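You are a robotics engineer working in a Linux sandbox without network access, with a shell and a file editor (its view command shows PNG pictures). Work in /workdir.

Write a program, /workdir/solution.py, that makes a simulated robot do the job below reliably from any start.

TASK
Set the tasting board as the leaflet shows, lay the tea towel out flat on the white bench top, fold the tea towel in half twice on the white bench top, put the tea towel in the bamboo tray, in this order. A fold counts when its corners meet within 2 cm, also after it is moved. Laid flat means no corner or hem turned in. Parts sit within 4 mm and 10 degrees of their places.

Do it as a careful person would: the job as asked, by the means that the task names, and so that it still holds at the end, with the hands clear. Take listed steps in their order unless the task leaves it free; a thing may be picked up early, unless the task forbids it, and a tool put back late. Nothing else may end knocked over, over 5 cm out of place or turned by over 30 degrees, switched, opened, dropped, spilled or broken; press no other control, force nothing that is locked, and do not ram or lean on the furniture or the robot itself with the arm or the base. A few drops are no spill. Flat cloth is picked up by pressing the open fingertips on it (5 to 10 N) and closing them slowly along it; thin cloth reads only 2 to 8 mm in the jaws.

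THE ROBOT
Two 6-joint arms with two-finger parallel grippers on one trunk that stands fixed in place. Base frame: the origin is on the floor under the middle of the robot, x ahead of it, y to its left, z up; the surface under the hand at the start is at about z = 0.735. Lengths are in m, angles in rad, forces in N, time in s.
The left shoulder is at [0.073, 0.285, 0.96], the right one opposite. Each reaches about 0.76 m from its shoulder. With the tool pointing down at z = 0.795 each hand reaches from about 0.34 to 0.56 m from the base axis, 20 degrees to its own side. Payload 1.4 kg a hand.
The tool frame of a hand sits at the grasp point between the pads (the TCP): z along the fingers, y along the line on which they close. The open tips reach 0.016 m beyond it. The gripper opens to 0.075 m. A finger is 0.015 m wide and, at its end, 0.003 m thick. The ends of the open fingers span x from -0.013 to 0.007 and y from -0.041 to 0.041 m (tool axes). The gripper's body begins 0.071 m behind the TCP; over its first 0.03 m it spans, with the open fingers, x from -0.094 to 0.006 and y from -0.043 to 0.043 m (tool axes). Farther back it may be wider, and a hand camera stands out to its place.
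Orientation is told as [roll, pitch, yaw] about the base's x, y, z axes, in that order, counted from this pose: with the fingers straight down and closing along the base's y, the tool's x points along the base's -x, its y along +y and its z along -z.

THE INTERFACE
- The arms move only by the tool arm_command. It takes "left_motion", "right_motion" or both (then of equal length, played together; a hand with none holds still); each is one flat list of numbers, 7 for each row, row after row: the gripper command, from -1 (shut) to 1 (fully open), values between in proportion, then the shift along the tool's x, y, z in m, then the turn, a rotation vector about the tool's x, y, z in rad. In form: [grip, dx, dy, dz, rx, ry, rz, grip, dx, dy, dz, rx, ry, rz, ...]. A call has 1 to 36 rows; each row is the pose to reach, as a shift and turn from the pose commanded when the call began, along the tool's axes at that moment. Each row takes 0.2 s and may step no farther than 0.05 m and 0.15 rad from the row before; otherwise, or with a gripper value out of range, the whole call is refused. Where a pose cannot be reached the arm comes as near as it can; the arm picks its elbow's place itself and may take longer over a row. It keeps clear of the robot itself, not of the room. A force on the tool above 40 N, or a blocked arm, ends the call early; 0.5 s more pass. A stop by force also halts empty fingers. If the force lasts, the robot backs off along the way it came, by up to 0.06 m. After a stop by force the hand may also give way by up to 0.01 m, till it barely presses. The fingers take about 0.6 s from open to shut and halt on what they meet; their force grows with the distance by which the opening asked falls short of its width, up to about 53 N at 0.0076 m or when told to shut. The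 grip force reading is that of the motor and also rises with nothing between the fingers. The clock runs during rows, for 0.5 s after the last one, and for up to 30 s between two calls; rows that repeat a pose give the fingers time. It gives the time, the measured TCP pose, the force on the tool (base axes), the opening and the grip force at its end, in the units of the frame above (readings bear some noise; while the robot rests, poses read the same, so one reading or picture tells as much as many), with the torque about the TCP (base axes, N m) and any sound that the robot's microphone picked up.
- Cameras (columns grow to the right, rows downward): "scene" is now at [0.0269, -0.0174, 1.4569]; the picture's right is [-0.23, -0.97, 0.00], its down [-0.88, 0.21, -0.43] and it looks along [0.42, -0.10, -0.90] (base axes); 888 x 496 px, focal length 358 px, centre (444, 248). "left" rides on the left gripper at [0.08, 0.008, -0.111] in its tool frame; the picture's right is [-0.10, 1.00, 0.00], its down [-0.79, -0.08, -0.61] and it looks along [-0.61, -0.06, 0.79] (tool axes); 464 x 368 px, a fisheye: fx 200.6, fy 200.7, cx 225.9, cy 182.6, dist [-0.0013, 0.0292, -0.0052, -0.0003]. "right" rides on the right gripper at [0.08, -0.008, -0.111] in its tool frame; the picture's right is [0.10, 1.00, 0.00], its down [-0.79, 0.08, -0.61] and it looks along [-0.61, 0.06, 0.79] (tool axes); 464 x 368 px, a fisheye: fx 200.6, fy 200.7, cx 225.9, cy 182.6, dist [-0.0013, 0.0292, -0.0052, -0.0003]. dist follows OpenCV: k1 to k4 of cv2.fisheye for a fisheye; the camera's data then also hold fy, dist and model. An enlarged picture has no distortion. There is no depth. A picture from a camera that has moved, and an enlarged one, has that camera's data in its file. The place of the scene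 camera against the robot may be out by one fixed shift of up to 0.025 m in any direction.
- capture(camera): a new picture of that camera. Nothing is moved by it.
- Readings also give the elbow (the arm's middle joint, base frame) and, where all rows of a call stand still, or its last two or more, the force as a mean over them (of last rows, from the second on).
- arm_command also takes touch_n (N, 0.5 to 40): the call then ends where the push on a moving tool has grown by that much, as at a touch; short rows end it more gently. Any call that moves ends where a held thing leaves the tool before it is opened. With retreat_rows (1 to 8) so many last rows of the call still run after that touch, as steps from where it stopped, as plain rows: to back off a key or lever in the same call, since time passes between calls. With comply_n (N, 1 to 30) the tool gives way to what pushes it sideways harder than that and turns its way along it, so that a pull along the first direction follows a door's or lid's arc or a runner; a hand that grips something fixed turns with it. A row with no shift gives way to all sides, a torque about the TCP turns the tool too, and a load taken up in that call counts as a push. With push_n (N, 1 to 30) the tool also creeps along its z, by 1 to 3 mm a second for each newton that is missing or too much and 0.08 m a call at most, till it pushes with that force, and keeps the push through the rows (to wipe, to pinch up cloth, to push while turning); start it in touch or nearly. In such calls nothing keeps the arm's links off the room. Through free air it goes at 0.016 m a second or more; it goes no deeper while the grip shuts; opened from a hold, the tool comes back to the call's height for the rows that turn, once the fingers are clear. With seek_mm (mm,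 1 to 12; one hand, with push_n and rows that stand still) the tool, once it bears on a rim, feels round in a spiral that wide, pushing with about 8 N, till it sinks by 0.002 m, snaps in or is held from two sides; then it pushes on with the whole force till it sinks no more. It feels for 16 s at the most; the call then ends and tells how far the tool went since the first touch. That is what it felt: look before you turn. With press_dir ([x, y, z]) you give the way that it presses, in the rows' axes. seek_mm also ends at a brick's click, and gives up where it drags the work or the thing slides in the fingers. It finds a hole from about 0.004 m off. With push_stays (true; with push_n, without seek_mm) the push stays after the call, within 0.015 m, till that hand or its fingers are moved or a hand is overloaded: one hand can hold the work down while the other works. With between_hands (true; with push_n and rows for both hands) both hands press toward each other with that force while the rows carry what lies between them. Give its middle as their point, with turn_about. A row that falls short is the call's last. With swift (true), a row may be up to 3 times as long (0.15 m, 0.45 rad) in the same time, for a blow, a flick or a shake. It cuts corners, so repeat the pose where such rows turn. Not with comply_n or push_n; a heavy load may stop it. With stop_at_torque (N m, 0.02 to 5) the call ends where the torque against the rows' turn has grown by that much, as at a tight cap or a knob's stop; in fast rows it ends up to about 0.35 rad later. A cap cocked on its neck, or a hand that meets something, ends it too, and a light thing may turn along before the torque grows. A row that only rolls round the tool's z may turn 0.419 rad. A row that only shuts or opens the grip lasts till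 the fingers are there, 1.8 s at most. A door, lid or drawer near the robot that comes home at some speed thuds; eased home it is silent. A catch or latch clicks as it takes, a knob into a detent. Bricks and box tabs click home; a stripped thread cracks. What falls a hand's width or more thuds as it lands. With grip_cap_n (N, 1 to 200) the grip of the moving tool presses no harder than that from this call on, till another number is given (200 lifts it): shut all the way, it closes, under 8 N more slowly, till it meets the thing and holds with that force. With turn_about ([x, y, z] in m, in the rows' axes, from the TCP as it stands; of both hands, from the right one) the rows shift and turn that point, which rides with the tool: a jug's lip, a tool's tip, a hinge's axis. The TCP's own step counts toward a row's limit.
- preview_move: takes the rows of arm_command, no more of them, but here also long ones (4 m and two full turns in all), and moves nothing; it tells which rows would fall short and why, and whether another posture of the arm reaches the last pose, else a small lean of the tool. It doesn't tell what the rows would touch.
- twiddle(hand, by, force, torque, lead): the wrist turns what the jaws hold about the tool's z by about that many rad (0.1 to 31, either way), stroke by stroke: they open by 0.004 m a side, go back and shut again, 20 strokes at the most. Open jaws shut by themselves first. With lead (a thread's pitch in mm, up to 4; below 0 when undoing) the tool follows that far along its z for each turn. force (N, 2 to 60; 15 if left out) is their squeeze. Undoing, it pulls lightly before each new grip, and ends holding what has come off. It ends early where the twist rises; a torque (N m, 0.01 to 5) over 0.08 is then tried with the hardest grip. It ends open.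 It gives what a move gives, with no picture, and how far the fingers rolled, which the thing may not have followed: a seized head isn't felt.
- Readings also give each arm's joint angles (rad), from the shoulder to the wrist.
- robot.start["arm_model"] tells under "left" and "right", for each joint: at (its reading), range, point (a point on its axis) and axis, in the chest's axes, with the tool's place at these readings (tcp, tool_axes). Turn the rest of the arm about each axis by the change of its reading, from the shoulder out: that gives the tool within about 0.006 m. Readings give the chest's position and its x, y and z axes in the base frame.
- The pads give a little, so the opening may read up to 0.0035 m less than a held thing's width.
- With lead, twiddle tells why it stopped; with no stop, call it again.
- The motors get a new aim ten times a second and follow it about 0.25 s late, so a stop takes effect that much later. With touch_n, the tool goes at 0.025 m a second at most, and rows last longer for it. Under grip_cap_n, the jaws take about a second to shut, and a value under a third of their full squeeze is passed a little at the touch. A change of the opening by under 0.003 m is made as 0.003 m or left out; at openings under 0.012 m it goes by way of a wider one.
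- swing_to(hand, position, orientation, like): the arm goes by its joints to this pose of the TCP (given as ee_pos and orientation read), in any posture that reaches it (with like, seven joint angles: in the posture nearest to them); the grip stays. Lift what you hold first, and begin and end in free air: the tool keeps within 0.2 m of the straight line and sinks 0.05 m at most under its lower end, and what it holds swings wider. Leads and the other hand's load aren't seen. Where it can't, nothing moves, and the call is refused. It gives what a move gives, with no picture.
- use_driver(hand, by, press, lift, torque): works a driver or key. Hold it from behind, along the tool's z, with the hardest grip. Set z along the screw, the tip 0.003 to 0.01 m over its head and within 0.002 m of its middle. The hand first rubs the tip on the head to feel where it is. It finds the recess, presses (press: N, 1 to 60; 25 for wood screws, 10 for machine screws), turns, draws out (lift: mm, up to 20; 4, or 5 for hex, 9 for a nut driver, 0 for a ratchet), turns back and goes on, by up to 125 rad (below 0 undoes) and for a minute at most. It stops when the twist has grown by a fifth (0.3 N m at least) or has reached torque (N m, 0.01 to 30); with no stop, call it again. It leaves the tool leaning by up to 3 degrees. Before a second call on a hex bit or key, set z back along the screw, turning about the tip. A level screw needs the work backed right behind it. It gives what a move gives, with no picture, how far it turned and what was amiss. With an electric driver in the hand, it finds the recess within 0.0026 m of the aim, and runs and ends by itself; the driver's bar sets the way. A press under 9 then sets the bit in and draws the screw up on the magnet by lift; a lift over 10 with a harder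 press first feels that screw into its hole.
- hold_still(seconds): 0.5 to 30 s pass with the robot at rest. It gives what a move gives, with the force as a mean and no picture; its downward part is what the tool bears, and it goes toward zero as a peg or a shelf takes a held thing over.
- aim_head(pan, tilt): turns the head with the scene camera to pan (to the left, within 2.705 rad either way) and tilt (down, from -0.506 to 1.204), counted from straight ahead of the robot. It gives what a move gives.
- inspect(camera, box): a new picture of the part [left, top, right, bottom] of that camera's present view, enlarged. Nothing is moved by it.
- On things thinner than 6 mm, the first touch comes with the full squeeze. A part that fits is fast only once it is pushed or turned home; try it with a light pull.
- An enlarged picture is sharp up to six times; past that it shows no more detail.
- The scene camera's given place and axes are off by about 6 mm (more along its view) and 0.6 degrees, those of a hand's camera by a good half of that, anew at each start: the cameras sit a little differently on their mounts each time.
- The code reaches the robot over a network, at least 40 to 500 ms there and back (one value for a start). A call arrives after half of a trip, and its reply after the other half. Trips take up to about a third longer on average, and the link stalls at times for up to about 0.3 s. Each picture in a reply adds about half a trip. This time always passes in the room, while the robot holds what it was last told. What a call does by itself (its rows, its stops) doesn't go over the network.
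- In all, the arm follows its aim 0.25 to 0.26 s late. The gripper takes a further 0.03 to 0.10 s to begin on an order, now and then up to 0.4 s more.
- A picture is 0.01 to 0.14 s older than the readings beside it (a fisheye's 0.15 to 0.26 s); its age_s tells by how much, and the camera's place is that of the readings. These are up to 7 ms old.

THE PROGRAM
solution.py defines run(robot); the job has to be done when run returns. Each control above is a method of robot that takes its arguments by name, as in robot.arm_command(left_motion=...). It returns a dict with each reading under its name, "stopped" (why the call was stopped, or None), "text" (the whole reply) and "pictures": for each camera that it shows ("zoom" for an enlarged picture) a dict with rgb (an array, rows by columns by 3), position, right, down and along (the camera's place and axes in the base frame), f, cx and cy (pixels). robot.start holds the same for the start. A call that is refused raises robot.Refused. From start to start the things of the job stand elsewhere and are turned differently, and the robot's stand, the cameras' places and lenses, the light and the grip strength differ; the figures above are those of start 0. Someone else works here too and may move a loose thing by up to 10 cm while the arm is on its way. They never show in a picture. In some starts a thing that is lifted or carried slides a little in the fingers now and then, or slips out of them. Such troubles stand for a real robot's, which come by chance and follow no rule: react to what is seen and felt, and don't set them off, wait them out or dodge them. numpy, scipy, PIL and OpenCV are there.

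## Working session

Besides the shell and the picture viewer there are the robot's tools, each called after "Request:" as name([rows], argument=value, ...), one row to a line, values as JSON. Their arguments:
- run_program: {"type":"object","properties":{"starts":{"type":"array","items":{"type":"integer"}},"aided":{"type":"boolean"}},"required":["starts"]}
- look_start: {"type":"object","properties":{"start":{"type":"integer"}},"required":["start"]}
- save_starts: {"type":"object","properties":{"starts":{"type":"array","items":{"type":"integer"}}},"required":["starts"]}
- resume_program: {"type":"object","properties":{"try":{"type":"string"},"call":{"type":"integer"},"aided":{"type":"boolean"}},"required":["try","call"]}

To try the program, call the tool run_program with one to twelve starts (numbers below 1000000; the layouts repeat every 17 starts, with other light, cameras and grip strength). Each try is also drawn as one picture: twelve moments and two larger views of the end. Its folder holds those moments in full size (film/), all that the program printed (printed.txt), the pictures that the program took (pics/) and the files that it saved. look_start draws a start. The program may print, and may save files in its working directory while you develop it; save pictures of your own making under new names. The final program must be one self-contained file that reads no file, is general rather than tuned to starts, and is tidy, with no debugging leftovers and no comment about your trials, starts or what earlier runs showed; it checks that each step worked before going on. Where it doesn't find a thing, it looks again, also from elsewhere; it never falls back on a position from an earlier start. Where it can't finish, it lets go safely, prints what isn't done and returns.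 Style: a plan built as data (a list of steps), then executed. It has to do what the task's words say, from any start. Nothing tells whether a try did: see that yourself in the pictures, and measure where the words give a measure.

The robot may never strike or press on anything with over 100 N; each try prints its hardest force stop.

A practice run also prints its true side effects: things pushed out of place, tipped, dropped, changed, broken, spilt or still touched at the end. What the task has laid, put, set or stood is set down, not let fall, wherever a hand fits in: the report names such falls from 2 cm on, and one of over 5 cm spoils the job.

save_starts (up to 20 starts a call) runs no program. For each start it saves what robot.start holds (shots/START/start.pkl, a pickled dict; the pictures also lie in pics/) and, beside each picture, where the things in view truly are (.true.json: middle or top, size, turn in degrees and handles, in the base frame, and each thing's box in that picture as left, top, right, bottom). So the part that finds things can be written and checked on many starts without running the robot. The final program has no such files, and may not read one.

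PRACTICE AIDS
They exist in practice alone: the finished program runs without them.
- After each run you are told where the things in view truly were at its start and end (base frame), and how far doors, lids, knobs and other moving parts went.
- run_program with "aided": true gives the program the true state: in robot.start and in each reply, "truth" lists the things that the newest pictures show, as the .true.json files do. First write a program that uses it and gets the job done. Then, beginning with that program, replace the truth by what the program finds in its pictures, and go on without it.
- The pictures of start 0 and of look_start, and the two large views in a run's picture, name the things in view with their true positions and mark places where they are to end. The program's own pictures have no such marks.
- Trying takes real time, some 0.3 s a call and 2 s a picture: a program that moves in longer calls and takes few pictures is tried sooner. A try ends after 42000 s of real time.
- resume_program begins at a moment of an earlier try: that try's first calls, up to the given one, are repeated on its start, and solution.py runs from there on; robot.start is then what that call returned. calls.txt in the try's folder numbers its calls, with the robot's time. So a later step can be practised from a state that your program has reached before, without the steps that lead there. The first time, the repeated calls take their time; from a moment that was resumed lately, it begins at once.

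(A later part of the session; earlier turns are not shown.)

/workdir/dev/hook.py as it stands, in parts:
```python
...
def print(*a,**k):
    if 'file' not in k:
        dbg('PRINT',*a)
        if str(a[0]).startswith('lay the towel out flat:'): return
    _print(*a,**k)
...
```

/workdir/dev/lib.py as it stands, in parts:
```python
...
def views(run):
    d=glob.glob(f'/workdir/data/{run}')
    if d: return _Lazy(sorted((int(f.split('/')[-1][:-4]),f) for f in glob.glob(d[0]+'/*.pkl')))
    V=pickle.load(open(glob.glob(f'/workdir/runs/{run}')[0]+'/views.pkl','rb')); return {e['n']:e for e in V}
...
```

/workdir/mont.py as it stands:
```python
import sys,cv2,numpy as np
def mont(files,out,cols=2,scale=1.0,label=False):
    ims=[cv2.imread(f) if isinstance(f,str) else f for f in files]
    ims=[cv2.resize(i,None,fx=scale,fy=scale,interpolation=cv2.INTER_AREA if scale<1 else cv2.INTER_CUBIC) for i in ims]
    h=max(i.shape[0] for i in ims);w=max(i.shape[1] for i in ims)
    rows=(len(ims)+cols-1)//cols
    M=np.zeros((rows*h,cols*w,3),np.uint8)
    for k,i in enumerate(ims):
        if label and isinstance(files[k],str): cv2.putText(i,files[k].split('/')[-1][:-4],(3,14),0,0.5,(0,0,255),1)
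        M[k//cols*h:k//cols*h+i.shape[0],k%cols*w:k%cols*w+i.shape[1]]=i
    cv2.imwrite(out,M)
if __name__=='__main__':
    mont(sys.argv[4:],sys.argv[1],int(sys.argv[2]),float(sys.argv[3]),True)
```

```bash
cd /workdir; cat src/i_hands.py
```

```text
# ---------------------------------------------------------------- holding cloth

LAYER = 0.0018  # what a pinched layer reads in the jaws
BACK = 0.006  # how far a pinch goes back inward as it is set down
SLIP = 1.15  # how much farther the fingers turn than the towel that they press on
LOWEST_VIEW = 0.055  # a camera nearer to the bench than this sees the towel too nearly edge-on
MOST_STRAY = 0.022  # a sighting that puts a hand farther than this from its usual offset is mistaken
HOLDING_BALLS = hand_balls(0.02)
CLOTH_LEANS = (0.0, 0.12, 0.25, 0.38, 0.5, 0.62, 0.72, 0.8)
MORE_DIP = (0.0, -0.04, 0.03)  # for the first, second and third try at a pinch

# A place to pinch: the spot between the open fingertips, the way from the inner finger to the outer one, the opening,
# what a turn from the best way costs, how much farther inward the hand stands when it is shut, the angle by which the
# outer finger is the lower one, the opening at which the fingers stop pressing, and the range of layers for a good hold.
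Nip = namedtuple("Nip", "spot way opening cost slide dip gathered bite", defaults=(0.0, 0.0, 0.0, 0.0, (0.35, np.inf)))
Pinch = namedtuple("Pinch", "ease nip tool")


def tips_at(point, R):
    """The tool's pose with the lowest edge of its fingertips at a point."""
    return Pose(np.asarray(point, float) - tips_of(Pose(np.zeros(3), R)), R)


def tips_of(pose):
    return pose([0.0065 * np.clip(-4 * pose.R[2, 0], -1, 1), 0, TIP])


def when_shut(nip, tool):
    return tool.shifted(at(-nip.slide * nip.way, 0))


def pinch_options(job, room, hand, nips):
    """The ways for a hand to pinch at one of these nips, the best first."""
    balls, options = hand_balls(nips[0].opening), []
    for nip, half, lean in itertools.product(nips, (0, np.pi), CLOTH_LEANS):
        yaw, dip = wrap(bearing(nip.way) + np.pi / 2 + half), nip.dip + (nip.dip > 0) * MORE_DIP[job.misses[hand] % 3]
        tool = tips_at(at(nip.spot, BENCH_Z + 0.001), rot(at(dip * across(nip.way), 0)) @ tool_axes(yaw, lean))
        reach = min(job.rig.slack(hand, tool), job.rig.slack(hand, when_shut(nip, tool)) if nip.slide else np.inf)
        reach = min(reach, job.rig.slack(hand, tool.shifted(0.05 * UP)) + 0.15) / 0.6 if reach > 0 else 0.0
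        clear = room.gap(tool, balls) / 0.012 if reach > 0 else 0.0
        if clear > 0.1:
            cost = 0.4 * lean ** 2 + nip.cost + 0.12 * abs(wrap(yaw - facing_out(hand, nip.spot)))
            cost += sum(0.3 for who, tried in job.failed
                        if who == hand and norm(tried.p - tool.p) < 0.015 and norm(rotvec(tried.R.T @ tool.R)) < 0.2)
            options.append(Pinch(min(reach, clear, 1.0) - cost, nip, tool))
    return sorted(options, key=lambda option: -option.ease)


def plan_pinches(job, nips, tray_open=False, spare=0.0):
    """The best pinches among these nips (by hand) that leave the arms room for each other; None if there are none."""
    if not all(nips.values()):
        return None
    room, balls = Room(job.blocks(tray_open=tray_open)), hand_balls(0.05)
    options = [pinch_options(job, room, hand, each)[:24] for hand, each in nips.items()]
    best = (-np.inf, None)
    for choice in sorted(itertools.product(*options), key=lambda pinches: -sum(each.ease for each in pinches)):
        ease, pinches = sum(each.ease for each in choice), dict(zip(nips, choice))
        if ease <= best[0]:
            break
        gap = 1.0 if len(choice) == 1 else job.rig.gap({hand: each.tool for hand, each in pinches.items()}, balls) - spare
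        if 0.004 < gap < 1 and choice[0].nip.slide:
            gap = min(gap, job.rig.gap({hand: when_shut(each.nip, each.tool) for hand, each in pinches.items()}, HOLDING_BALLS))
        if gap > 0.004:
            best = max(best, (ease - 30 * max(0.025 - gap, 0), pinches), key=lambda option: option[0])
    return best[1]


def ease_of(pinches):
    return min(each.ease for each in pinches.values()) if pinches else -9.0


def can_pinch(job, pinches):
    """Whether the robot would bring the hands to these pinches and let them press."""
    return job.rig.can_go({hand: job.way_to(hand, each.tool) + [each.tool.shifted(by * UP) for by in (0.04, 0.0, -0.02)]
                           for hand, each in pinches.items()})


def checked_pinches(job, nips, **options):
    """The best pinches among these nips that the robot would make; None if there are none."""
    for _ in range(4):
        pinches = plan_pinches(job, nips, **options)
        if not pinches or can_pinch(job, pinches):
            return pinches
        alone = [hand for hand, each in pinches.items() if not can_pinch(job, {hand: each})]
        job.failed += [(hand, pinches[hand].tool) for hand in alone or pinches]
    return None


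def easiest_pinch(job, nips, **options):
    """The best pinch among these nips for either hand, with the other one out of the way; None if there is none."""
    hands = sorted(SIDES, key=lambda hand: -ease_of(plan_pinches(job, {hand: nips}, **options)))
    for hand in hands:
        job.park([OTHER[hand]])
        pinches = checked_pinches(job, {hand: nips}, **options)
        if pinches:
            return pinches
    return None


def camera_height(tool):
    return tool([0.08, 0, -0.111])[2] - BENCH_Z


def lies_low(job, cloth):
    """Whether the towel is folded or nearly spread out, and not in a heap."""
    return bool(job.folds) or cloth.area > 0.7 * TOWEL_SIDE ** 2


def sight_cloth(job, hand, cloth, spot, shift):
    """Sets a hand right by the towel's outline round a spot, as both cameras see it; a flat towel also tells its tilt."""
    if camera_height(job.rig.pose(hand)) < LOWEST_VIEW:
        return
    reach, tilt = (0.32, 0.01) if lies_low(job, cloth) else (0.08, 0.004)
    view, edge, known = job.hand_view(hand), cloth.edge_near(spot, reach), upright(at(spot, cloth.chart.z))
    hidden = job.finger_mask(hand, view) + opened((view.light < 0.3) & ~is_cloth(view), 2)
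    fit = fit_pose([view], lambda eye, _: [edge], known, [*shift, tilt, tilt, 0.015], [0.014, 0.009, 0.005, 0.003],
                   [hidden], near=0.002)
    dbg("cloth seen", hand, (fit.pose.p - known.p) * 1e3, np.degrees(rotvec(fit.pose.R)), fit.share)
    if fit.share > 0.45 and norm((job.stray(hand) + known.p - fit.pose.p)[:2]) < MOST_STRAY:
        job.rig.register(hand, [view], fit.pose, known)


def find_fingertip(view, clouds, expected):
    """How far a fingertip stands from where it is thought to be in a picture from above, and how well it shows.

    The hand is given as clouds of points round its parts, that finger first."""
    tip = clouds[0][:4].mean(0)
    chart = Chart(tip, 0.05, 0.0005, tip[2])
    finger, hand = (chart.draw(view, view.covered(parts, 0)) > 0.5 for parts in (clouds[:1], clouds))
    near = norm(chart.points - tip) < 0.016
    inside, around = finger & near, ~hand & near
    if not inside.any() or around.sum() < 0.42 * near.sum():
        return np.zeros(3), 0.0
    brightest = min(np.percentile(chart.draw(view, view.light)[finger], 40) + 0.22, 0.6)
    dark = chart.draw(view, (view.teal < 0.78 * np.percentile(view.teal, 90)) & (view.light < brightest) & ~is_wood(view))
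    score = cv2.filter2D(dark, -1, inside / inside.sum() - around / around.sum())
    stray = norm((chart.points - tip - expected)[..., :2]) / MOST_STRAY
    column, row = cv2.minMaxLoc(score - 0.3 * stray ** 2)[3]
    return at(chart.place([column, row]) - tip[:2], 0), score[row, column] * (stray[row, column] < 1)


def sight_tips(job, hand):
    """Sets a hand right by its nearer fingertip as the scene camera sees it; False if that doesn't show."""
    rig, tool = job.rig, job.rig.pose(hand)
    fingers = [tool(cloud) for cloud in finger_clouds(rig.width(hand) - 0.002)]  # the rim mirrors the towel
    finger = min(fingers, key=lambda each: norm(each[0] - job.scene.pose.p))
    body = tool(list(itertools.product((-0.094, 0.006), (-0.043, 0.043), (-0.071, -0.1))))
    view = rig.zoom("scene", job.scene, finger[0] + 0.06 * np.concatenate([np.eye(3), -np.eye(3)]))
    shift, score = find_fingertip(view, [finger, body], -job.stray(hand))
    dbg("tip seen", hand, shift * 1e3, score, (job.stray(hand) + shift) * 1e3)
    if score > 0.7:
        rig.offset[hand] = rig.offset[hand] + shift
    return score > 0.7


def sight_close(job, hand, cloth, spot, height_slack):
    """Sets a hand right that is close over the towel."""
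    if not (lies_low(job, cloth) and sight_tips(job, hand)):
        sight_cloth(job, hand, cloth, spot, [0.005, 0.005, height_slack])


def tune(job, hand):
    """Has a hand look at the tray or the board, unless it has been set right by one of them."""
    if hand in job.offsets:
        return
    slab = min((slab for slab in (job.tray, job.board) if slab), key=lambda s: norm((s.p - shoulder(hand))[:2]))
    yaw = facing_out(hand, slab.p)
    pose = Pose(at(slab.p[:2] - 0.06 * heading(yaw), 0.87), tool_axes(yaw, 0.1))
    job.come_to({hand: drawn_in(job.rig, hand, pose, 0.4)}, 0.05)
    view = job.hand_view(hand)
    if slab is job.tray:
        job.sight_tray(hand, view)
    else:
        job.sight_board(hand, view, job.on_board())


def push_on(rig, ways, **options):
    """Moves hands through poses, going on where the robot stops because cloth has left the fingers."""
    for _ in range(4):
        try:
            return rig.move(ways, **options)
        except Stopped as stop:
            if "left the" not in str(stop):
                raise
        hand, way = next(iter(ways.items()))
        passed = np.argmin([norm(pose.p - rig.pose(hand).p) for pose in way])
        ways = {hand: way[min(passed + 1, len(way) - 1):] for hand, way in ways.items()}
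        options["pace"] = np.min(options.get("pace", 0.03))
    raise Trouble("the cloth keeps catching on the fingers")


def sweep(rig, shifts, opening, rows):
    """Opens or shuts fingers that press on the cloth while the hands shift along it."""
    starts, done = {hand: (rig.reading(hand), rig.lead(hand), rig.opening[hand]) for hand in shifts}, 0
    for _ in range(4):
        try:
            return rig.play(rig.spaced({
                hand: [(rig.ahead(hand, pose.shifted(share * at(shifts[hand], 0)), lead), width + share * (opening - width))
                       for share in np.arange(done + 1, rows + 1) / rows] for hand, (pose, lead, width) in starts.items()}))
        except Stopped as stop:
            if "left the" not in str(stop):
                raise
        share = min((rig.width(hand) - width) / (opening - width or 1.0) for hand, (_, _, width) in starts.items())
        done = int(np.clip(share * rows, done, rows - 1))
    raise Trouble("the cloth keeps catching on the fingers")


def come_over(job, cloth, pinches):
    """Brings hands over their pinches, and sets them right by the towel."""
    rig = job.rig
    opening = max(each.nip.opening for each in pinches.values())
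    for hand in pinches:
        rig.offset[hand] = rig.offset[hand] - job.stray(hand)
    job.come_to({hand: drawn_in(rig, hand, each.tool.shifted(max(0.035, 0.095 - camera_height(each.tool)) * UP), 0.05)
                 for hand, each in pinches.items()}, opening)
    for hand, each in pinches.items():
        if each.nip.opening < opening:
            rig.grip([hand], each.nip.opening)
        sight_cloth(job, hand, cloth, each.nip.spot, [0.007, 0.007, 0.003])


def press_on(job, cloth, pinches, force, within, layers=1):
    """Sets the fingertips down on the towel by eye, within so much of their spots, and presses."""
    rig = job.rig
    come_over(job, cloth, pinches)
    push_on(rig, {hand: [each.tool.shifted(0.018 * UP)] for hand, each in pinches.items()}, pace=0.012)
    for hand, each in pinches.items():
        spot, tool, bias = each.nip.spot, each.tool.shifted(0.001 * (layers - 1) * UP), np.zeros(3)
        for more in (2, 1, 0):
            for _ in range(4):
                rig.settle(hand, tool.shifted(bias + (0.006 + 0.002 * layers) * UP))
                sight_close(job, hand, cloth, spot, 0.002)
                dbg("hover", hand, (rig.pose(hand).p - tool.p - bias) * 1e3)
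                if norm((rig.pose(hand).p - tool.p - bias)[:2]) < within:
                    break
            rig.settle(hand, rig.pose(hand).at_height(tool.p[2]), sink=True, press=force)
            sunk = tool.p[2] - rig.pose(hand).p[2]
            if rig.state[hand + "_contact_force"][2] > 4:
                rig.offset[hand] = rig.offset[hand] + sunk * UP
            sight_close(job, hand, cloth, spot, 0.0005)
            miss = at(rig.pose(hand).p - tool.p, 0)
            dbg("pressed", hand, sunk * 1e3, (rig.pose(hand).p - tool.p) * 1e3, rig.state[hand + "_contact_force"])
            if not more or abs(miss[:2] @ each.nip.way) < 1.2 * within and norm(miss) < 2 * within:
                break
            bias = bias - 0.5 * miss
            push_on(rig, {hand: [rig.pose(hand).shifted(0.008 * UP)]})
    dbg("TRUE", "pressed")


def pinch(job, cloth, pinches, force, within, layers=1):
    """Presses the open fingertips on the towel, shuts them along it and lifts them a little."""
    rig = job.rig
    job.failed += [(hand, each.tool) for hand, each in pinches.items()]
    press_on(job, cloth, pinches, force, within, layers)
    slides = {hand: each.nip.slide * each.nip.way for hand, each in pinches.items()}
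    job.outer = {hand: np.sign(each.tool.R[:2, 1] @ each.nip.way) for hand, each in pinches.items() if each.nip.slide}
    gathered = min(each.nip.gathered for each in pinches.values())
    sweep(rig, {hand: -slide for hand, slide in slides.items()}, gathered, 12)
    if gathered:
        dbg("TRUE", "gathered", [job.hand_view(h) and 0 for h in pinches])
        push_on(rig, {hand: [rig.pose(hand)] for hand in pinches}, opening=0.0)
    rig.grip(pinches, 0.0, rows=2, grip_cap_n=200)
    dbg("TRUE", "shut")
    for hand in pinches:
        job.misses[hand] = (job.misses[hand] + 1) * (rig.width(hand) < 0.35 * LAYER)
    if not all(each.nip.bite[0] < rig.width(hand) / LAYER < each.nip.bite[1] for hand, each in pinches.items()):
        if gathered:
            push_on(rig, {hand: [rig.pose(hand)] for hand in pinches}, press=0.6 * force)
        sweep(rig, {hand: 1.2 * slide for hand, slide in slides.items()}, max(each.nip.opening for each in pinches.values()), 8)
        dbg("TRUE", "undone")
        lift_off(job, pinches)
        raise Trouble("the fingers didn't get a good hold of the towel")
    job.turned_over = False
    for hand in pinches:
        job.offsets[hand].append(rig.offset[hand])
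    haul(job, {hand: [rig.pose(hand).shifted(0.015 * UP)] for hand in pinches}, pace=0.008)
    dbg("TRUE", "lifted")
    del job.failed[-len(pinches):]


def haul(job, ways, **options):
    """Moves hands that hold the towel, and checks that they still do."""
    push_on(job.rig, ways, **options)
    if min(job.rig.width(hand) for hand in ways) < 0.35 * LAYER:
        raise Trouble("the fingers don't hold the towel")


HOLDING_TRIALS = sorted((abs(tilt) + 2 * abs(turn), tilt, turn)
                        for tilt in np.arange(-4, 12) * 0.12 for turn in np.arange(-5, 6) * 0.25)


def holding_at(job, room, hand, point, R):
    """The strain and the pose of a hand with its fingertips at a point and axes as like R as the arm can have them."""
    now, out, best = job.rig.pose(hand), facing_out(hand, point), (np.inf, None)
    axis, rolled = -at(across(heading(out)), 0), wrap(tool_yaw(now) - facing_out(hand, now.p))
    rolled += wrap(tool_yaw(Pose(point, R)) - out - rolled)
    too_far = rolled - np.clip(rolled, -2.2, 2.2)  # the wrist can't roll on round the back
    for cost, tilt, turn in HOLDING_TRIALS:
        if cost >= best[0]:
            break
        pose = tips_at(point, rot(axis * tilt) @ rot(UP * (turn - too_far)) @ R)
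        cost += 3 * max(0.5 - job.rig.slack(hand, pose), 0)
        if cost < best[0]:
            low = (pose(HOLDING_BALLS[:, :3])[:, 2] - HOLDING_BALLS[:, 3])[HOLDING_BALLS[:, 2] < -0.04].min()
            cost += 150 * (max(0.012 - room.gap(pose, HOLDING_BALLS), 0) + max(BENCH_Z + 0.014 - low, 0))
            best = min(best, (cost, pose), key=lambda option: option[0])
    return best[0] + 2 * abs(too_far), best[1]


def along(job, points, axes):
    """Ways (by hand) for fingertips that go through points, with axes like these."""
    room = Room(job.blocks(tray_open=True))
    return {hand: [holding_at(job, room, hand, point, axes[hand])[1] for point in points[hand]] for hand in points}


def release(job, slides, opening):
    """Opens the fingers as they slide on, and lifts them clear."""
    rig = job.rig
    push_on(rig, {hand: [rig.pose(hand).shifted(at(slide, 0))] for hand, slide in slides.items()}, opening=opening, pace=0.008)
    rig.grip(slides, opening, rows=2)
    dbg("TRUE", "opened")
    lift_off(job, slides)


def lift_off(job, hands):
    rig, job.outer = job.rig, {}
    up = {hand: job.over(hand, rig.pose(hand), rig.pose(hand).p[2] + 0.05, 0.02) for hand in hands}
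    push_on(rig, {hand: [up[hand], aside] for hand, aside in job.parted(up).items()}, pace=0.015)


def free_stroke(job, hand, shift, opening):
    """As much of a level shift as a hand has room and reach for."""
    room, balls, pose = Room(job.blocks(tray_open=True)), hand_balls(opening), job.rig.pose(hand)
    return next((by for by in np.linspace(at(shift, 0), 0, 12)
                 if room.gap(pose.shifted(by), balls) > 0.004 and job.rig.slack(hand, pose.shifted(by)) > 0), np.zeros(3))


def smooth_out(job, hands, opening, onward):
    """Undoes the pinches: presses them on the bench and opens the fingers as they stroke outward and draw the towel on."""
    rig = job.rig
    outward = {hand: job.outer[hand] * unit(rig.pose(hand).R[:2, 1]) for hand in hands}
    down = {hand: rig.pose(hand).shifted(at(-BACK * way, BENCH_Z + 0.001 - tips_of(rig.pose(hand))[2]))
            for hand, way in outward.items()}
    rig.move({hand: [pose] for hand, pose in down.items()}, pace=0.007, then_press=5.0)
    dbg("TRUE", "down")
    sweep(rig, {hand: free_stroke(job, hand, (opening / 2 + BACK + 0.004) * way + onward, opening)
                for hand, way in outward.items()}, opening, 8)
    dbg("TRUE", "opened")
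    lift_off(job, outward)


def upper_side(pose):
    """The way from the lower finger of a tilted hand to the upper one."""
    return pose.R[:, 1] * np.clip(pose.R[2, 1] / 0.2, -1, 1)


def slip_out(job, hands, steps, opening):
    """Lifts the upper finger of tilted hands off the towel and draws the lower one out from under it, by these steps."""
    rig = job.rig
    push_on(rig, {hand: [rig.pose(hand).shifted(upper_side(rig.pose(hand)) * opening / 2)] for hand in hands},
            opening=opening, pace=0.004)
    rig.grip(hands, opening, rows=3)
    dbg("TRUE", "opened")
    poses = {hand: rig.pose(hand) for hand in hands}
    push_on(rig, along(job, {hand: tips_of(pose) + np.array(steps) for hand, pose in poses.items()},
                       {hand: pose.R for hand, pose in poses.items()}), pace=0.01)
    dbg("TRUE", "out")
    lift_off(job, hands)


def slide_towel(job, cloth, layers, moves):
    """Presses the open fingertips on the towel's middle and slides it by the easiest of these turns and goals."""
    rig, room, balls, box = job.rig, Room(job.blocks(tray_open=True)), hand_balls(FULL_OPENING), cloth.box()
    middle, long = cloth.core(0.03), np.argmax(sides_of(box))
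    nips = [Nip(middle, heading(bearing(box[long - 3] - box[long]) + angle), FULL_OPENING, 0.3 * abs(angle))
            for angle in np.arange(-1, 3) * np.pi / 4]
    options = []
    for hand in SIDES:
        for each, (turn, goal) in itertools.product(pinch_options(job, room, hand, nips), moves):
            way = [upright(at(middle + share * (goal - cloth.middle), 0), share * SLIP * turn) @ each.tool.shifted(at(-middle, 0))
                   for share in (0.25, 0.5, 0.75, 1.0)]
            ease = min(min(rig.slack(hand, pose) / 0.6, room.gap(pose, balls) / 0.012) for pose in way)
            options.append((min(ease, 1.0) + each.ease if ease > 0 else -np.inf, hand, each, way, turn))
    ease, hand, each, way, turn = max(options, key=lambda option: option[0], default=[-np.inf] * 5)
    if ease == -np.inf:
        raise Trouble("the towel's middle is out of reach")
    dbg("slide", hand, ease, turn, middle, way[-1].p, tool_yaw(each.tool))
    press_on(job, cloth, {hand: each}, 7.0, 0.012, layers)
    push_on(rig, {hand: [pose.at_height(rig.pose(hand).p[2]) for pose in way]}, pace=0.01, turn=0.08, press=7.0)
    dbg("TRUE", "slid", rig.state[hand + "_contact_force"])
    lift_off(job, [hand])
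    job.folds, job.turned_over = [heading(bearing(way) + turn) for way in job.folds], False
```

```bash
cd /workdir; cat src/h_cloth.py; cat dev/x2.py; cat dev/variants.py
```

```text
# ---------------------------------------------------------------- seeing the towel

TOWEL_SIDE = 0.292
SQUARE = np.array([[-1, -1], [1, -1], [1, 1], [-1, 1]])  # near right, far right, far left, near left

# Where the towel falls short of lying flat: the point that it should reach, the way out to there, how far that is,
# and at a corner how much of its tip is missing or stands up.
Gap = namedtuple("Gap", "point way size cut")
# A point of the towel's outline, the directions of its two legs, and how much it looks like a corner of the hem.
Corner = namedtuple("Corner", "point back ahead trust index")


def cloth_points(view, bench):
    """The places on the bench that the towel covers in a picture by the scene camera."""
    chart = Chart(WORK_MIDDLE, 0.75, 0.004)
    mask = (chart.draw(view, is_cloth(view)) > 0.5) & (beyond_edge(bench, BENCH_HALF, chart.points) < 0.02)
    found = blobs(closed(opened(mask, 1), 3), 0.003 / chart.cell ** 2)
    if not found:
        raise Trouble("the tea towel isn't in view")
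    return chart.points[found[0]]


def fit_line(points):
    """The middle of points, the direction of their line from the first to the last, and their spread about it."""
    middle = points.mean(0)
    _, spread, axes = np.linalg.svd(points - middle, full_matrices=False)
    return middle, axes[0] * np.sign(axes[0] @ (points[-1] - points[0])), spread[1] / math.sqrt(len(points))


def cross(a, b):
    return a[..., 0] * b[..., 1] - a[..., 1] * b[..., 0]


class Cloth:
    """The towel in an enlarged picture, drawn from above. line: its outline, counterclockwise, 1 mm a step."""

    def __init__(self, view, points, z=BENCH_Z + 0.001):
        low, high = points.min(0), points.max(0)
        self.chart = chart = Chart((low + high) / 2, (high - low).max() / 2 + 0.04, 0.001, z)
        teal = chart.draw(view, np.maximum(view.teal, 0))
        self.mask = ndimage.binary_fill_holes(blobs(teal > 0.4 * np.median(teal[opened(teal > 0.05, 2)]), 100)[0])
        self.eye = view.pose.p
        self.shade = np.log(chart.draw(view, view.light) + 0.02)
        self.depth = ndimage.distance_transform_edt(self.mask).astype(np.float32) * chart.cell
        self.area = self.mask.sum() * chart.cell ** 2
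        self.middle = chart.points[self.mask].mean(0)[:2]
        line = ndimage.gaussian_filter1d(chart.place(outline(self.mask)), 1.2, axis=0, mode="wrap")
        if cv2.contourArea(line.astype(np.float32), True) < 0:
            line = line[::-1]
        run = np.concatenate([[0], np.cumsum(norm(np.roll(line, -1, 0) - line))])
        steps = np.arange(0, run[-1], 0.001)
        self.line = np.stack([np.interp(steps, run[:-1], column, period=run[-1]) for column in line.T], 1)

    def inset(self, point, depth):
        """The nearest place to a point that lies so far inside the outline."""
        places = self.chart.points[np.abs(self.depth - depth) < self.chart.cell][:, :2]
        return places[np.argmin(norm(places - point))]

    def core(self, depth):
        """The middle, or the nearest place to it that lies so far inside the outline."""
        return self.middle if self.depth_at(self.middle) > depth else self.inset(self.middle, min(depth, 0.9 * self.depth.max()))

    def depth_at(self, points):
        return self.chart.read(self.depth, points)

    def edge_toward(self, point, way):
        """Where the outline is met, going this way from a point inside it."""
        points = point + np.outer(np.arange(0, TOWEL_SIDE, 0.0005), way)
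        return points[np.argmax(self.depth_at(points) < 0.0005)]

    def stretch(self, first, last):
        """The outline's points from one index to another."""
        return self.line[np.arange(first, last, 1 if last > first else -1) % len(self.line)]

    def corners(self):
        """The points where the outline turns sharply outward."""
        back, ahead = (unit(np.roll(self.line, k, 0) - self.line) for k in (10, -10))
        angles = np.arctan2(cross(ahead, back), np.sum(ahead * back, 1)) % (2 * np.pi)
        sharpest = (angles == ndimage.minimum_filter1d(angles, 25, mode="wrap")) & (angles < 2.5)
        return [max((self.corner_at(index, *legs) for legs in itertools.permutations((30, 30, 12), 2)), key=lambda c: c.trust)
                for index in np.flatnonzero(sharpest)]

    def corner_at(self, index, behind, before):
        """A hem's corner is square and sharp, has straight legs and lies flat, so that it is evenly lit."""
        a, back, bent_a = fit_line(self.stretch(index - 3, index - behind))
        b, ahead, bent_b = fit_line(self.stretch(index + 3, index + before))
        tip = self.line[index]
        angle = math.atan2(cross(ahead, back), ahead @ back)
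        meeting = a + back * cross(b - a, ahead) / cross(back, ahead) if 0.3 < angle < 2.6 else tip + 0.01
        wedge = np.linspace(0.25e-3, 1e-3, 8)
        shade = self.chart.read(self.shade, tip + wedge[:, None, None] * behind * back + wedge[:, None] * before * ahead)
        flaws = np.array([(angle - np.pi / 2) / 0.2, (bent_a + bent_b) / 0.0014, norm(meeting - tip) / 0.003,
                          shade.std() / 0.06, float(behind != before)])
        return Corner(meeting if norm(meeting - tip) < 0.004 else tip, back, ahead, 1 / (1 + flaws @ flaws / 2), index)

    def bow(self, a, b):
        """How far the outline from one corner on to another strays from the straight line between them."""
        points = self.stretch(a.index, a.index + (b.index - a.index) % len(self.line))
        return np.abs(cross(points - a.point, unit(b.point - a.point))).max()

    def edge_near(self, point, reach):
        """The outline round a point, with that point as its origin."""
        along = lifted(unit(np.roll(self.line, -3, 0) - np.roll(self.line, 3, 0)), 0.0)
        edge = Edge(lifted(self.line - point[:2], 0.0), along, np.cross(along, UP), "teal", 0.03)
        return part_of(edge, (norm(edge.points) < reach) & (np.arange(len(along)) % 3 == 0))

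    def box(self):
        """The smallest rectangle round the outline: its corners, counterclockwise."""
        corners = cv2.boxPoints(cv2.minAreaRect(self.line.astype(np.float32))).astype(float)
        return corners if cv2.contourArea(corners.astype(np.float32), True) > 0 else corners[::-1]

    def quad(self):
        """The corners, counterclockwise, where the lines along the outline's four sides meet."""
        box, lines = self.box(), []
        for a, b in zip(box, np.roll(box, -1, 0)):
            share, inset = (self.line - a) @ (b - a) / norm(b - a) ** 2, cross(unit(b - a), self.line - a)
            points = self.line[(np.abs(share - 0.5) < 0.38) & (inset < 0.03)].astype(np.float32)
            fit = cv2.fitLine(points, cv2.DIST_L1, 0, 1e-5, 1e-4)[:, 0] if len(points) > 20 else [*unit(b - a), *a]
            lines.append(np.reshape(fit, (2, 2)).astype(float))
        return np.array([p + u * cross(q - p, v) / cross(u, v) for (u, p), (v, q) in zip(np.roll(lines, 1, 0), lines)])

    def square(self, yaw, turned_in=None):
        """The corners that the towel would have if it lay flat, in the order of SQUARE for a heading near yaw.

        turned_in is the number of a side whose hem is known to be turned in."""
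        points, box = self.line[::5], self.box()
        yaw += wrap(4 * (bearing(box[1] - box[0]) - yaw)) / 4

        def corners(values):
            turn, shear = yaw + 5 * values[2], 3 * values[3]
            return values[:2] + TOWEL_SIDE / 2 * SQUARE @ [heading(turn + shear), heading(turn + np.pi / 2 - shear)]

        def cost(values):
            outside = -insets(corners(values), points)
            touch = np.exp(-(outside.max(0) / 0.004) ** 2) * (outside.argmax(0) != turned_in)
            return (np.clip(outside.max(0) / 0.004 - 0.5, 0, 3) ** 2 - touch).mean() + (values[3] / 0.05) ** 2

        starts = [np.append(box[np.argmax(box @ offset)] - offset, [0, 0]) for offset in corners(np.zeros(4))]
        fits = [minimize(cost, start, method="Nelder-Mead", options={
            "initial_simplex": start + 0.005 * np.eye(5, 4), "xatol": 2e-4, "fatol": 1e-3}) for start in starts]
        return corners(min(fits, key=lambda fit: fit.fun).x)

    def gaps(self, square):
        """The gaps at the four corners of a square, then at three stretches of each of its sides."""
        gaps, sides = [], unit(np.roll(square, -1, 0) - square)
        for point, before, after in zip(square, np.roll(sides, 1, 0), sides):
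            nearest, axes = self.line[np.argmin(norm(self.line - point))], np.array([before, -after])
            reached = (self.line[norm(self.line - nearest) < 0.03] @ axes.T).max(0)
            shade = self.shade[(norm(self.chart.points[..., :2] - nearest) < 0.022) & (self.depth > 0.002)]
            cut = max(self.misses([np.linalg.solve(axes, reached)])[0], min(0.055 * shade.std(), 0.013))
            gaps.append(Gap(point, unit(point - nearest + 0.012 * unit(before - after)), self.shortfalls([point])[0], cut))
        for middle, side in zip(middles_of(square), sides):
            for point in middle + np.outer([-0.075, 0.0, 0.075], side):
                size = np.median(self.shortfalls(point + np.outer(np.linspace(-0.04, 0.04, 9), side)))
                gaps.append(Gap(point, -across(side), size, 0.0))
        return gaps

    def tip_height(self, corner, view):
        """How far a corner's tip stands off the bench, by where a picture from elsewhere shows it."""
        places, eyes = self.chart.points[..., :2], np.array([self.eye, view.pose.p])
        near = norm(places - corner) < 0.05
        seen = [places[mask & near] for mask in (self.mask, opened(self.chart.draw(view, is_cloth(view)) > 0.5, 1))]
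        if min(map(len, seen)) < 300:
            return 0.0
        tips = np.array([each[np.argmax(each @ (corner - self.middle))] for each in seen])
        parallax = np.subtract(*(tips - eyes[:, :2]) / (eyes[:, 2:] - BENCH_Z))
        return np.subtract(*tips) @ parallax / max(parallax @ parallax, 0.3)

    def shortfalls(self, points):
        """How far points lie outside the outline."""
        return self.misses(points) * (self.depth_at(np.asarray(points)) < 0.0005)

    def misses(self, points):
        """How far points lie from the outline."""
        return norm(np.asarray(points)[:, None] - self.line).min(1)


def sides_of(polygon):
    return norm(np.roll(polygon, -1, 0) - polygon)


def middles_of(polygon):
    return (polygon + np.roll(polygon, -1, 0)) / 2


def insets(polygon, points):
    """How far points lie inside each side of a counterclockwise polygon."""
    return cross(unit(np.roll(polygon, -1, 0) - polygon)[:, None], points - polygon[:, None])
import os
START=int(os.getcwd().rsplit('start',1)[1].split('_')[0]) if 'start' in os.getcwd() else 0
RUN=int(os.path.basename(os.getcwd())[:3]) if 'start' in os.getcwd() else 0
V=dict(last=True,folds=[],tea=True,stop=99,limit=10000,spare=1800,redo=8)
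VARIANTS={}
exec(open('/workdir/dev/variants.py').read())
V.update(VARIANTS.get(START,{})); V.update(VARIANTS.get(('run',RUN),{}))
class TimeUp(Exception): pass
_look=look_at_towel
def look_at_towel(job,layers=1):
    c=_look(job,layers)
    if 'start' in os.getcwd() and _time.time()-_S['t0']>V['limit']: raise TimeUp
    return c
def mismatch():
    t=_towel()
    if not t: return None,np.zeros(6,int)
    C=np.array(t['own_corners']); return t,(np.sort(norm(C[:,None]-C)[np.triu_indices(4,1)])*1000).round().astype(int)
def report(job,name,ok):
    if ok and name in('fold_once','fold_again'): _look(job,2*len(job.folds))
    t,d=mismatch()
    if t:
        z=(np.array(t['own_corners'])[:,2]*1000-735).round().astype(int)
        txt=f"{name[:7]} {'' if ok else 'FAILED'} {t.get('lies_open')} {z if name=='spread' else d[:2] if d[-1]>200 else d[-3:]} n{_S['n']} t{_time.time()-_S['t0']:.0f}"
        print(txt) if name in('spread','fold_once','fold_again','check_tray') else dbg('PRINT',txt)
    return d
def side_view(job,action):
    try:
        c=_look(job,4); out=-job.folds[-1 if action is turn_to_tray else 0]; edge=c.edge_toward(c.middle,out); room=Room(job.blocks()); opts=[]
        for h in SIDES:
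            for lean in (0.8,0.62,0.5):
                T=tips_at(at(edge+(0.06 if action is turn_lengthwise else 0.01)*out,BENCH_Z+0.04),tool_axes(bearing(-out),lean))
                if job.rig.slack(h,T)>0.1 and room.gap(T,hand_balls(0.075))>0.015 and job.rig.can_go({h:job.way_to(h,T)+[T]}): opts.append((lean,h,T)); break
        if not opts: dbg('SIDE none'); return
        lean,h,T=max(opts,key=lambda o:o[0]); job.come_to({h:T},0.075); v=job.hand_view(h); dbg('SIDE',action.__name__,h,lean)
        B=c.box()
        for p in B[np.argsort(B@sum(job.folds))[:3-len(job.folds)]]: job.rig.zoom(h,v,at(p,BENCH_Z+0.005)+0.045*np.concatenate([np.eye(3),-np.eye(3)])*[1,1,.5])
    except Trouble as x: dbg('SIDE',x); let_go_safely(job)
def main(robot):
    job=Job(robot); dbg('V',START,V); number=0; redo=V['redo']; names=[s.name for s in PLAN]
    while number<len(PLAN) and number<=V['stop']:
        step=PLAN[number]
        if step.action is place_part and not V['tea']: number+=1; continue
        dbg('STEP',step.name)
        try:
            ok=carry_out(job,step)
            d=report(job,step.action.__name__,ok) if 5<number<14 else None
        except TimeUp: print('time up in',step.name,job.lays); break
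        except Exception: print('BUG',_tb.format_exc()[-300:]); dbg(_tb.format_exc()); ok=False
        if ok and step.action in(turn_lengthwise,fold_again,turn_to_tray): side_view(job,step.action)
        if step.action is check_board: dbg('BOARD',list(job.placed)); len(job.placed)<5 and print('board',list(job.placed)); ok=False
        if ok or step.action is place_part: number+=1
        elif number and redo and _time.time()-_S['t0']<V['limit']-V['spare']: redo-=1; number=6; job.lays=0
        else: break
VARIANTS={172:dict(stop=2)}
```

```bash
cd /workdir/dev; cat f1.py f2.py r2.py t16.py lib.py tv.py raw.py
```

```text
import sys,re,glob,numpy as np
# f1.py RUN: fold-1 stages; corners sorted near-right, near-left, far-right, far-left
for d in sorted(glob.glob('/workdir/runs/'+sys.argv[1]+'*')):
    on=False
    try: L=open(d+'/dbg.txt').readlines()
    except: continue
    for l in L:
        w=l.split()
        if len(w)<4: continue
        if w[2]=='STEP': on=l.strip().endswith('in half'); S={}
        if on and w[2]=='TRUE':
            C=np.array(eval(re.search(r'\[\[.*?\]\]',l).group(0)))-[0,0,735]; H=[eval(x) for x in re.findall(r"\('[lr]'.*?\)",l)]
            S[w[3]]=(C,H,w[0])
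            if w[3]=='out' and all(k in S for k in('pressed','ready','shut')):
                P=S['pressed'][0]; o=np.argsort(P[:,0]); o=list(o[:2][np.argsort(P[o[:2],1])])+list(o[2:][np.argsort(P[o[2:],1])])
                R,H,_=S['ready']
                if len(H)<2: continue
                a,b=np.array(H[1][1]),np.array(H[0][1]); u=(b-a)[:2]/np.linalg.norm((b-a)[:2]); n=np.array([u[1],-u[0]])
                f=lambda v:','.join('%d'%x for x in v)
                print(d.split('/')[-1].replace('start',''),w[0],'z',f(P[o,2]),'w',[h[2] for h in S['shut'][1]],'hang x',f((R[o,:2]-a[:2])@n),'z',f(R[o,2]),'=> R',f(C[o[0]]-C[o[2]]),'L',f(C[o[1]]-C[o[3]]))
import sys,re,glob,numpy as np
# f2.py RUN: the stages of each second fold
for d in sorted(glob.glob('/workdir/runs/'+sys.argv[1]+'*')):
    on=False
    for l in open(d+'/dbg.txt'):
        w=l.split()
        if len(w)<3 or not w[0].isdigit(): continue
        if w[2]=='STEP':
            on=l.strip().endswith(sys.argv[2] if len(sys.argv)>2 else 'again')
            if on: print('==',d[-3:],w[0])
        elif on and w[2]=='TRUE' and w[3] in('look','pressed','shut','lifted','hung','laid','out'):
            C=np.array(eval(re.search(r'\[\[.*?\]\]',l).group(0)))-[0,0,735]; H=[eval(x) for x in re.findall(r"\('[lr]', \[.*?\], [-\d.]+\)",l)]
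            print('  ',w[0],w[3][:5],' '.join(','.join(map(str,c)) for c in C) if w[3] not in('shut','lifted','out') else '',*[f"{h}{p[0]},{p[1]},{p[2]-735} w{x}" if w[3] in('pressed','hung') else f"w{x}" for h,p,x in H],end='\n' if w[3] not in('shut','lifted','out') else '')
        elif on and w[2] in('FOLDED','STOP'): print('  ',' '.join(w[2:])[:130])
import sys,re,glob
# r2.py RUN [from to]: compact round table
for d in sorted(glob.glob('/workdir/runs/'+sys.argv[1]+'*')):
    lo,hi=(int(sys.argv[2]),int(sys.argv[3])) if len(sys.argv)>3 else (0,99999)
    print('==',d.split('/')[-1],end='')
    for l in open(d+'/dbg.txt'):
        w=l.split()
        if len(w)<3 or not w[0].isdigit() or not lo<=int(w[0])<=hi: continue
        if w[2]=='TRUE' and w[3]=='look':
            C=eval(re.search(r'\[\[.*?\]\]',l).group(0)); print(f"\n{w[0]} {w[4]} t{round(float(w[5])*1000-735)} z{','.join(str(c[2]-735) for c in C)}",end=' ')
        elif w[2]=='GAPS': print(w[3][0],' '.join(w[4:8]),''.join(x if max(map(int,x[1:].split(',')))>5 else '|' for x in w[8:12]),end=' ')
        elif w[2]=='LAY': print('>'+{'lay_out':'L','turn_over':'T'}.get(w[3],w[3])+{'0.011':'c','0.024':'h','0.038':'H'}.get(w[4],' '+w[4]),end=' ')
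        elif w[2]=='MEND': print('>M'+w[3],end=' ')
        elif w[2]=='BACK': print('b'+str(int(float(w[3])*1000)),end=' ')
        elif w[2]=='PRINT': print('!'+' '.join(w[3:]).split(': ')[-1][:32],end=' ')
        elif w[2]=='STEP' and 'towel' in l: print('#'+''.join(x[0] for x in w[3:]),end=' ')
    print()
from lib import *
def cloth_of(v):
    px=np.argwhere(blobs(opened(is_cloth(v),2),100)[0])[::20,::-1]
    return Cloth(v,v.on_level(px,BENCH_Z))
def draw(c,C=None,label='',size=380,view=None):
    im=np.clip(c.chart.draw(view,view.rgb)[...,::-1]*250,0,255).astype(np.uint8); n=im.shape[0]; k=size/n
    im=np.ascontiguousarray(cv2.resize(im,(size,size),interpolation=cv2.INTER_AREA if k<1 else cv2.INTER_LINEAR).transpose(1,0,2)[::-1,::-1])
    px=lambda p:(size-1-c.chart.cells(p)*k)[...,::-1]
    for q in c.corners():
        u=px(q.point).astype(int); col=(0,0,255) if q.trust>0.4 else (255,0,0)
        cv2.circle(im,tuple(u.tolist()),2,col,-1)
        if q.trust>0.08: cv2.putText(im,f'{q.trust*100:.0f}',(int(u[0])+4,int(u[1])-4),0,.45,col,1)
    if C is not None:
        for i,u in enumerate(px(np.array(C)).astype(int)): cv2.putText(im,'abcd'[i],(int(u[0])-4,int(u[1])+4),0,.5,(0,200,255),2)
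    cv2.putText(im,label,(3,14),0,.45,(0,0,0),1); return im,px
def towel_truth(e):
    t=[x for x in e['truth'] or [] if x['name']=='tea towel' and 'own_corners' in x]; return t[0] if t else None
if __name__=='__main__':
    ims=[]
    for run in ['010_start2','010_start5','010_start16']:
        V=views(run); L=[int(l.split()[0]) for l in open(f'/workdir/runs/{run}/dbg.txt') if 'TRUE look' in l]
        for k in L[:2]:
            v=view_of(V[k]); ims.append(draw(cloth_of(v),towel_truth(V[k])['own_corners'],f'{run} {k}',310,v)[0])
    for d in sorted(glob.glob('/workdir/runs/008_*')):
        L=pickle.load(open(d+'/log.pkl','rb')); w=L and View(L[0]['pic']).white
        for e in L[1:]:
            if e['cam']!='scene' and 'zoom' not in e['cam']: continue
            v=View(e['pic'],w)
            if is_cloth(v).mean()>0.15 and not is_cloth(v)[:,0].any():
                ims.append(draw(cloth_of(v),towel_truth(e)['own_corners'],d[-7:],310,v)[0]); break
    mont(ims,'../pics/a.png',5,1)
import glob as _g
def dbg(*a): print('   #',*[np.round(x,4) if isinstance(x,(float,np.ndarray,np.floating)) else x for x in a])
for _f in sorted(_g.glob('/workdir/src/*.py')):
    exec(compile(open(_f).read(),_f,'exec'))
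import pickle,sys,glob
sys.path.insert(0,'/workdir')
from mont import mont
np.set_printoptions(precision=4,suppress=True,linewidth=170)
def bgr(v): return np.clip(v.rgb[...,::-1]*200,0,255).astype(np.uint8).copy()
def dots(im,uv,c=(0,0,255),r=1):
    for p in np.asarray(uv).reshape(-1,2):
        if np.all(np.abs(p)<5000): cv2.circle(im,(int(round(p[0]*16)),int(round(p[1]*16))),int(r*16),c,-1,cv2.LINE_AA,4)
    return im
def tr(e,name): return [t for t in e['truth'] if t['name']==name and 'centre' in t]
class _Lazy(dict):
    def __getitem__(s,k): return pickle.load(open(dict.__getitem__(s,k),'rb'))
    def items(s): return ((k,s[k]) for k in s)
def views(run):
    d=glob.glob(f'/workdir/data/{run}')
    if d: return _Lazy(sorted((int(f.split('/')[-1][:-4]),f) for f in glob.glob(d[0]+'/*.pkl')))
    V=pickle.load(open(glob.glob(f'/workdir/runs/{run}')[0]+'/views.pkl','rb')); return {e['n']:e for e in V}
def view_of(e):
    p=dict(e['pic']); p['rgb']=cv2.imdecode(p['rgb'],-1); v=View(p,e['white']); v.pose=Pose(*e['pose']); return v
from lib import *
from t16 import cloth_of
# tv.py cols size RUN:n ...  towel from above (x up, y left) with quad, true corners, and the fingertips of the next press
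ims=[]; S=int(sys.argv[2])
for a in sys.argv[3:]:
    run,n=a.split(':'); V=views(run+'*'); ks=[k for k in V if V[k]['cam']=='scene']; k=max(ks) if n=='end' else min(ks,key=lambda k:abs(k-int(n))); e=V[k]; v=view_of(e); c=cloth_of(v)
    q=c.quad(); mid=q.mean(0); R=np.abs(c.line-mid).max()+0.015
    g=np.linspace(R,-R,S); P=np.stack([*np.meshgrid(mid[0]+g,mid[1]+g,indexing='ij'),np.full((S,S),0.738)],-1)
    uv=v.project(P.reshape(-1,3)).reshape(S,S,2).astype(np.float32); im=cv2.remap(v.rgb.astype(np.float32),uv[...,0],uv[...,1],cv2.INTER_CUBIC)[...,::-1]
    im=np.clip(im*330,0,255).astype(np.uint8).copy(); px=lambda p:tuple(int(round(t)) for t in ((mid+R-np.array(p)[:2])/(2*R)*(S-1))[::-1])
    M=pickle.load(open(glob.glob(f'../runs/{run}*')[0]+'/marks.pkl','rb')); p=[m for m in M if m['tag']=='pressed' and k<m['n']<k+45]
    for h,t in (p[0]['tools'].items() if p else []):
        T=Pose(*t)
        for s in(-1,1): cv2.circle(im,px(tips_of(T)+s*p[0]['w'][h]/2*T.R[:,1]),3,(0,140,255),-1)
    for m in [*middles_of(q),*q]: cv2.circle(im,px(m),2,(255,0,0),-1)
    t=[x for x in e['truth'] or [] if x['name']=='tea towel' and 'own_corners' in x]
    for p in (t[0]['own_corners'] if t else []): cv2.circle(im,px(p),2,(0,0,255),-1)
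    cv2.putText(im,f'{run} {k}',(3,14),0,.5,(0,0,255),1); ims.append(im); print(run,k,(middles_of(q)*1e3).round().tolist(),(sides_of(q)*1e3).round())
mont(ims,'../pics/a.png',int(sys.argv[1]),1)
from lib import *
# raw.py cols width run:n,n   pictures cropped to the towel, true corners as small dots
ims=[]; W=int(sys.argv[2])
for a in sys.argv[3:]:
    run,ns=a.split(':'); V=views(run+'*')
    for n in ns.split(','):
        k=min(V,key=lambda k:abs(k-int(n))); e=V[k]; v=view_of(e); im=np.clip(v.rgb[...,::-1]*300,0,255).astype(np.uint8)
        px=np.argwhere((blobs(opened(is_cloth(v),2),50) or [np.ones(im.shape[:2],bool)])[0]); lo,hi=px.min(0),px.max(0); c=(lo+hi)/2; r=(hi-lo).max()/2+12; s=W/2/r
        M=np.array([[s,0,W/2-s*c[1]],[0,s,W/2-s*c[0]]]); im=cv2.warpAffine(im,M,(W,W),flags=cv2.INTER_CUBIC)
        t=[x for x in e['truth'] or [] if x['name']=='tea towel' and 'own_corners' in x]
        if t:
            for i,p in enumerate(v.project(t[0]['own_corners'])):
                p=M@[*p,1]
                if np.abs(p).max()<3000: cv2.circle(im,(int(p[0]),int(p[1])),2,(0,0,255),-1); cv2.putText(im,'ABCD'[i],(int(p[0])+4,int(p[1])-4),0,.45,(0,0,255),1)
        cv2.putText(im,f"{run} {k} {e['cam']}",(3,14),0,.55,(0,0,255),1); ims.append(im)
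mont(ims,'../pics/a.png',int(sys.argv[1]),1)
```

```bash
cd /workdir/dev; python3 - <<'E'
from lib import *
V=views('064_start240')
ks=list(V)
for k in (ks[0],ks[-1]):
    e=V[k]
    for t in e['truth'] or []:
        if t['name']=='tea towel': print(k,t)
E
for s in 238 239 240 241 242 243 244 245 247 248 249; do echo == $s; grep -E "^(spread|fold_on|fold_ag|check_t|time)" ../runs/064_start$s/printed.txt | tr '\n' ';' | cut -c1-700; echo; done
```

```text
3 {'name': 'tea towel', 'centre': [0.494, 0.007, 0.749], 'corners': [[0.567, -0.096, 0.744], [0.49, 0.129, 0.736], [0.449, 0.125, 0.745], [0.495, -0.101, 0.755]], 'top_z': 0.778, 'own_corners': [[0.49, 0.129, 0.736], [0.442, 0.027, 0.736], [0.551, -0.079, 0.736], [0.539, 0.075, 0.736]], 'lies_open': 0.31}
3066 {'name': 'tea towel', 'centre': [0.428, -0.014, 0.739], 'corners': [[0.52, -0.154, 0.759], [0.513, 0.131, 0.745], [0.299, 0.129, 0.745], [0.321, -0.159, 0.744]], 'top_z': 0.76, 'own_corners': [[0.472, -0.162, 0.739], [0.47, 0.121, 0.747], [0.299, 0.129, 0.745], [0.321, -0.146, 0.75]], 'lies_open': 0.73}
== 238
spread  0.97 [10 14  5  9] n3140 t8690;fold_on  0.5 [17 25] n3182 t8827;fold_ag FAILED 0.5 [18 23] n3296 t9068;

== 239
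spread  0.96 [ 5 11  6 11] n1201 t3009;fold_on  0.46 [18 20] n1241 t3132;spread  0.98 [3 1 5 1] n2659 t8240;fold_on  0.51 [ 5 13] n2701 t8444;fold_ag FAILED 0.51 [ 6 13] n2811 t8724;

== 240
spread  0.97 [ 1 13  1  1] n624 t1337;fold_on  0.53 [ 7 23] n671 t1484;fold_ag  0.26 [29 30 31] n781 t1837;check_t  0.25 [6 7 8] n842 t1998;time up in lay the towel out flat 45;

== 241
spread  0.98 [1 1 1 6] n600 t1396;fold_on  0.51 [5 5] n642 t1502;fold_ag  0.27 [19 19 19] n750 t1811;check_t  0.26 [23 24 24] n811 t1950;spread  0.97 [3 1 1 5] n1556 t3761;fold_on  0.51 [ 6 17] n1603 t3918;fold_ag FAILED 0.51 [ 5 17] n1714 t4135;spread  0.96 [3 1 1 9] n1820 t4572;fold_on  0.51 [ 5 10] n1870 t4752;fold_ag  0.26 [18 18 20] n2026 t5159;check_t  0.27 [18 21 24] n2087 t5320;spread  0.96 [9 1 6 1] n2970 t7740;fold_on  0.5 [ 2 15] n3012 t7840;fold_ag  0.26 [17 20 22] n3134 t8223;check_t FAILED 0.13 [118 132 143] n3198 t8444;

== 242
spread  0.96 [ 7  9  9 11] n946 t2676;fold_on  0.5 [18 26] n989 t2787;fold_ag  0.28 [28 30 34] n1141 t3215;spread  0.95 [5 6 6 1] n2426 t7585;fold_on  0.5 [ 9 11] n2468 t7699;fold_ag FAILED 0.51 [ 9 12] n2523 t7804;time up in lay the towel out flat 13;

== 243
spread  0.92 [12  3  5  1] n1138 t2844;fold_on  0.5 [16 16] n1180 t2966;fold_ag  0.24 [19 32 33] n1281 t3206;check_t  0.26 [32 40 57] n1368 t3407;spread  0.97 [4 1 1 1] n2190 t6351;fold_on  0.5 [ 4 11] n2235 t6480;fold_ag  0.27 [13 16 18] n2347 t6794;check_t  0.27 [28 31 33] n2409 t6946;time up in lay the towel out flat 21;

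== 244
spread  0.97 [1 2 2 2] n448 t1021;fold_on  0.5 [2 5] n493 t1182;fold_ag  0.26 [22 24 29] n596 t1551;check_t  0.25 [18 19 20] n657 t1719;spread  0.97 [ 1  6  1 14] n1116 t3019;fold_on  0.51 [17 29] n1156 t3119;fold_ag  0.27 [32 32 38] n1255 t3379;check_t FAILED 0.25 [36 37 41] n1318 t3535;spread  0.94 [ 1  8  6 12] n1689 t4929;fold_on  0.49 [ 4 24] n1731 t5065;fold_ag  0.25 [23 24 27] n1830 t5370;check_t  0.26 [19 20 25] n1893 t5524;spread  0.95 [6 1 2 1] n2632 t7810;fold_on  0.49 [ 8 10] n2676 t7927;fold_ag  0.26 [10 11 12] n2784 t8425;check_t  0.26 [ 9  9 11] n2847 t8640;

== 245
spread  1.0 [7 1 3 2] n953 t2449;fold_on  0.51 [6 7] n995 t2560;fold_ag  0.2 [28 31 34] n1097 t2821;spread  0.94 [ 1  2  5 17] n2689 t7795;fold_on  0.5 [13 19] n2740 t7935;fold_ag  0.26 [32 33 34] n2853 t8393;check_t  0.26 [6 8 9] n2914 t8617;

== 247
spread  0.98 [1 1 1 1] n451 t914;fold_on  0.51 [15 19] n539 t1176;fold_ag  0.28 [28 41 48] n638 t1491;time up in lay the towel out flat 54;

== 248
spread  0.97 [1 3 1 9] n398 t923;fold_on  0.51 [ 6 23] n445 t1075;fold_ag  0.27 [35 37 44] n546 t1374;spread  0.96 [15  7  1  8] n866 t2638;fold_on  0.51 [13 14] n908 t2769;fold_ag  0.27 [20 20 21] n1013 t3078;check_t  0.26 [18 20 21] n1092 t3256;spread  0.95 [ 4  6  1 10] n1640 t5160;fold_on  0.51 [ 2 16] n1690 t5339;fold_ag  0.26 [21 27 29] n1799 t5780;check_t  0.26 [28 30 38] n1880 t6011;spread  0.96 [ 1  8  6 11] n2818 t9923;fold_on  0.51 [ 9 17] n2877 t10121;time up in press the crease flat 0;

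== 249
spread  0.98 [1 9 1 1] n1381 t3169;fold_on  0.51 [ 3 21] n1430 t3297;fold_ag  0.26 [23 27 27] n1531 t3581;check_t  0.26 [32 36 36] n1592 t3730;spread  0.97 [ 6  1  1 11] n2089 t5499;fold_on  0.49 [6 9] n2145 t5662;fold_ag  0.25 [ 8 12 13] n2244 t6017;check_t  0.26 [ 7  9 11] n2305 t6167;spread  0.97 [8 2 1 6] n2625 t7070;fold_on  0.49 [12 15] n2667 t7185;fold_ag  0.26 [28 29 30] n2768 t7466;spread  0.97 [ 4 10  1  1] n3328 t9312;fold_on  0.5 [11 16] n3368 t9436;fold_ag  0.27 [22 22 23] n3474 t9783;check_t  0.27 [18 22 24] n3537 t9930;
```

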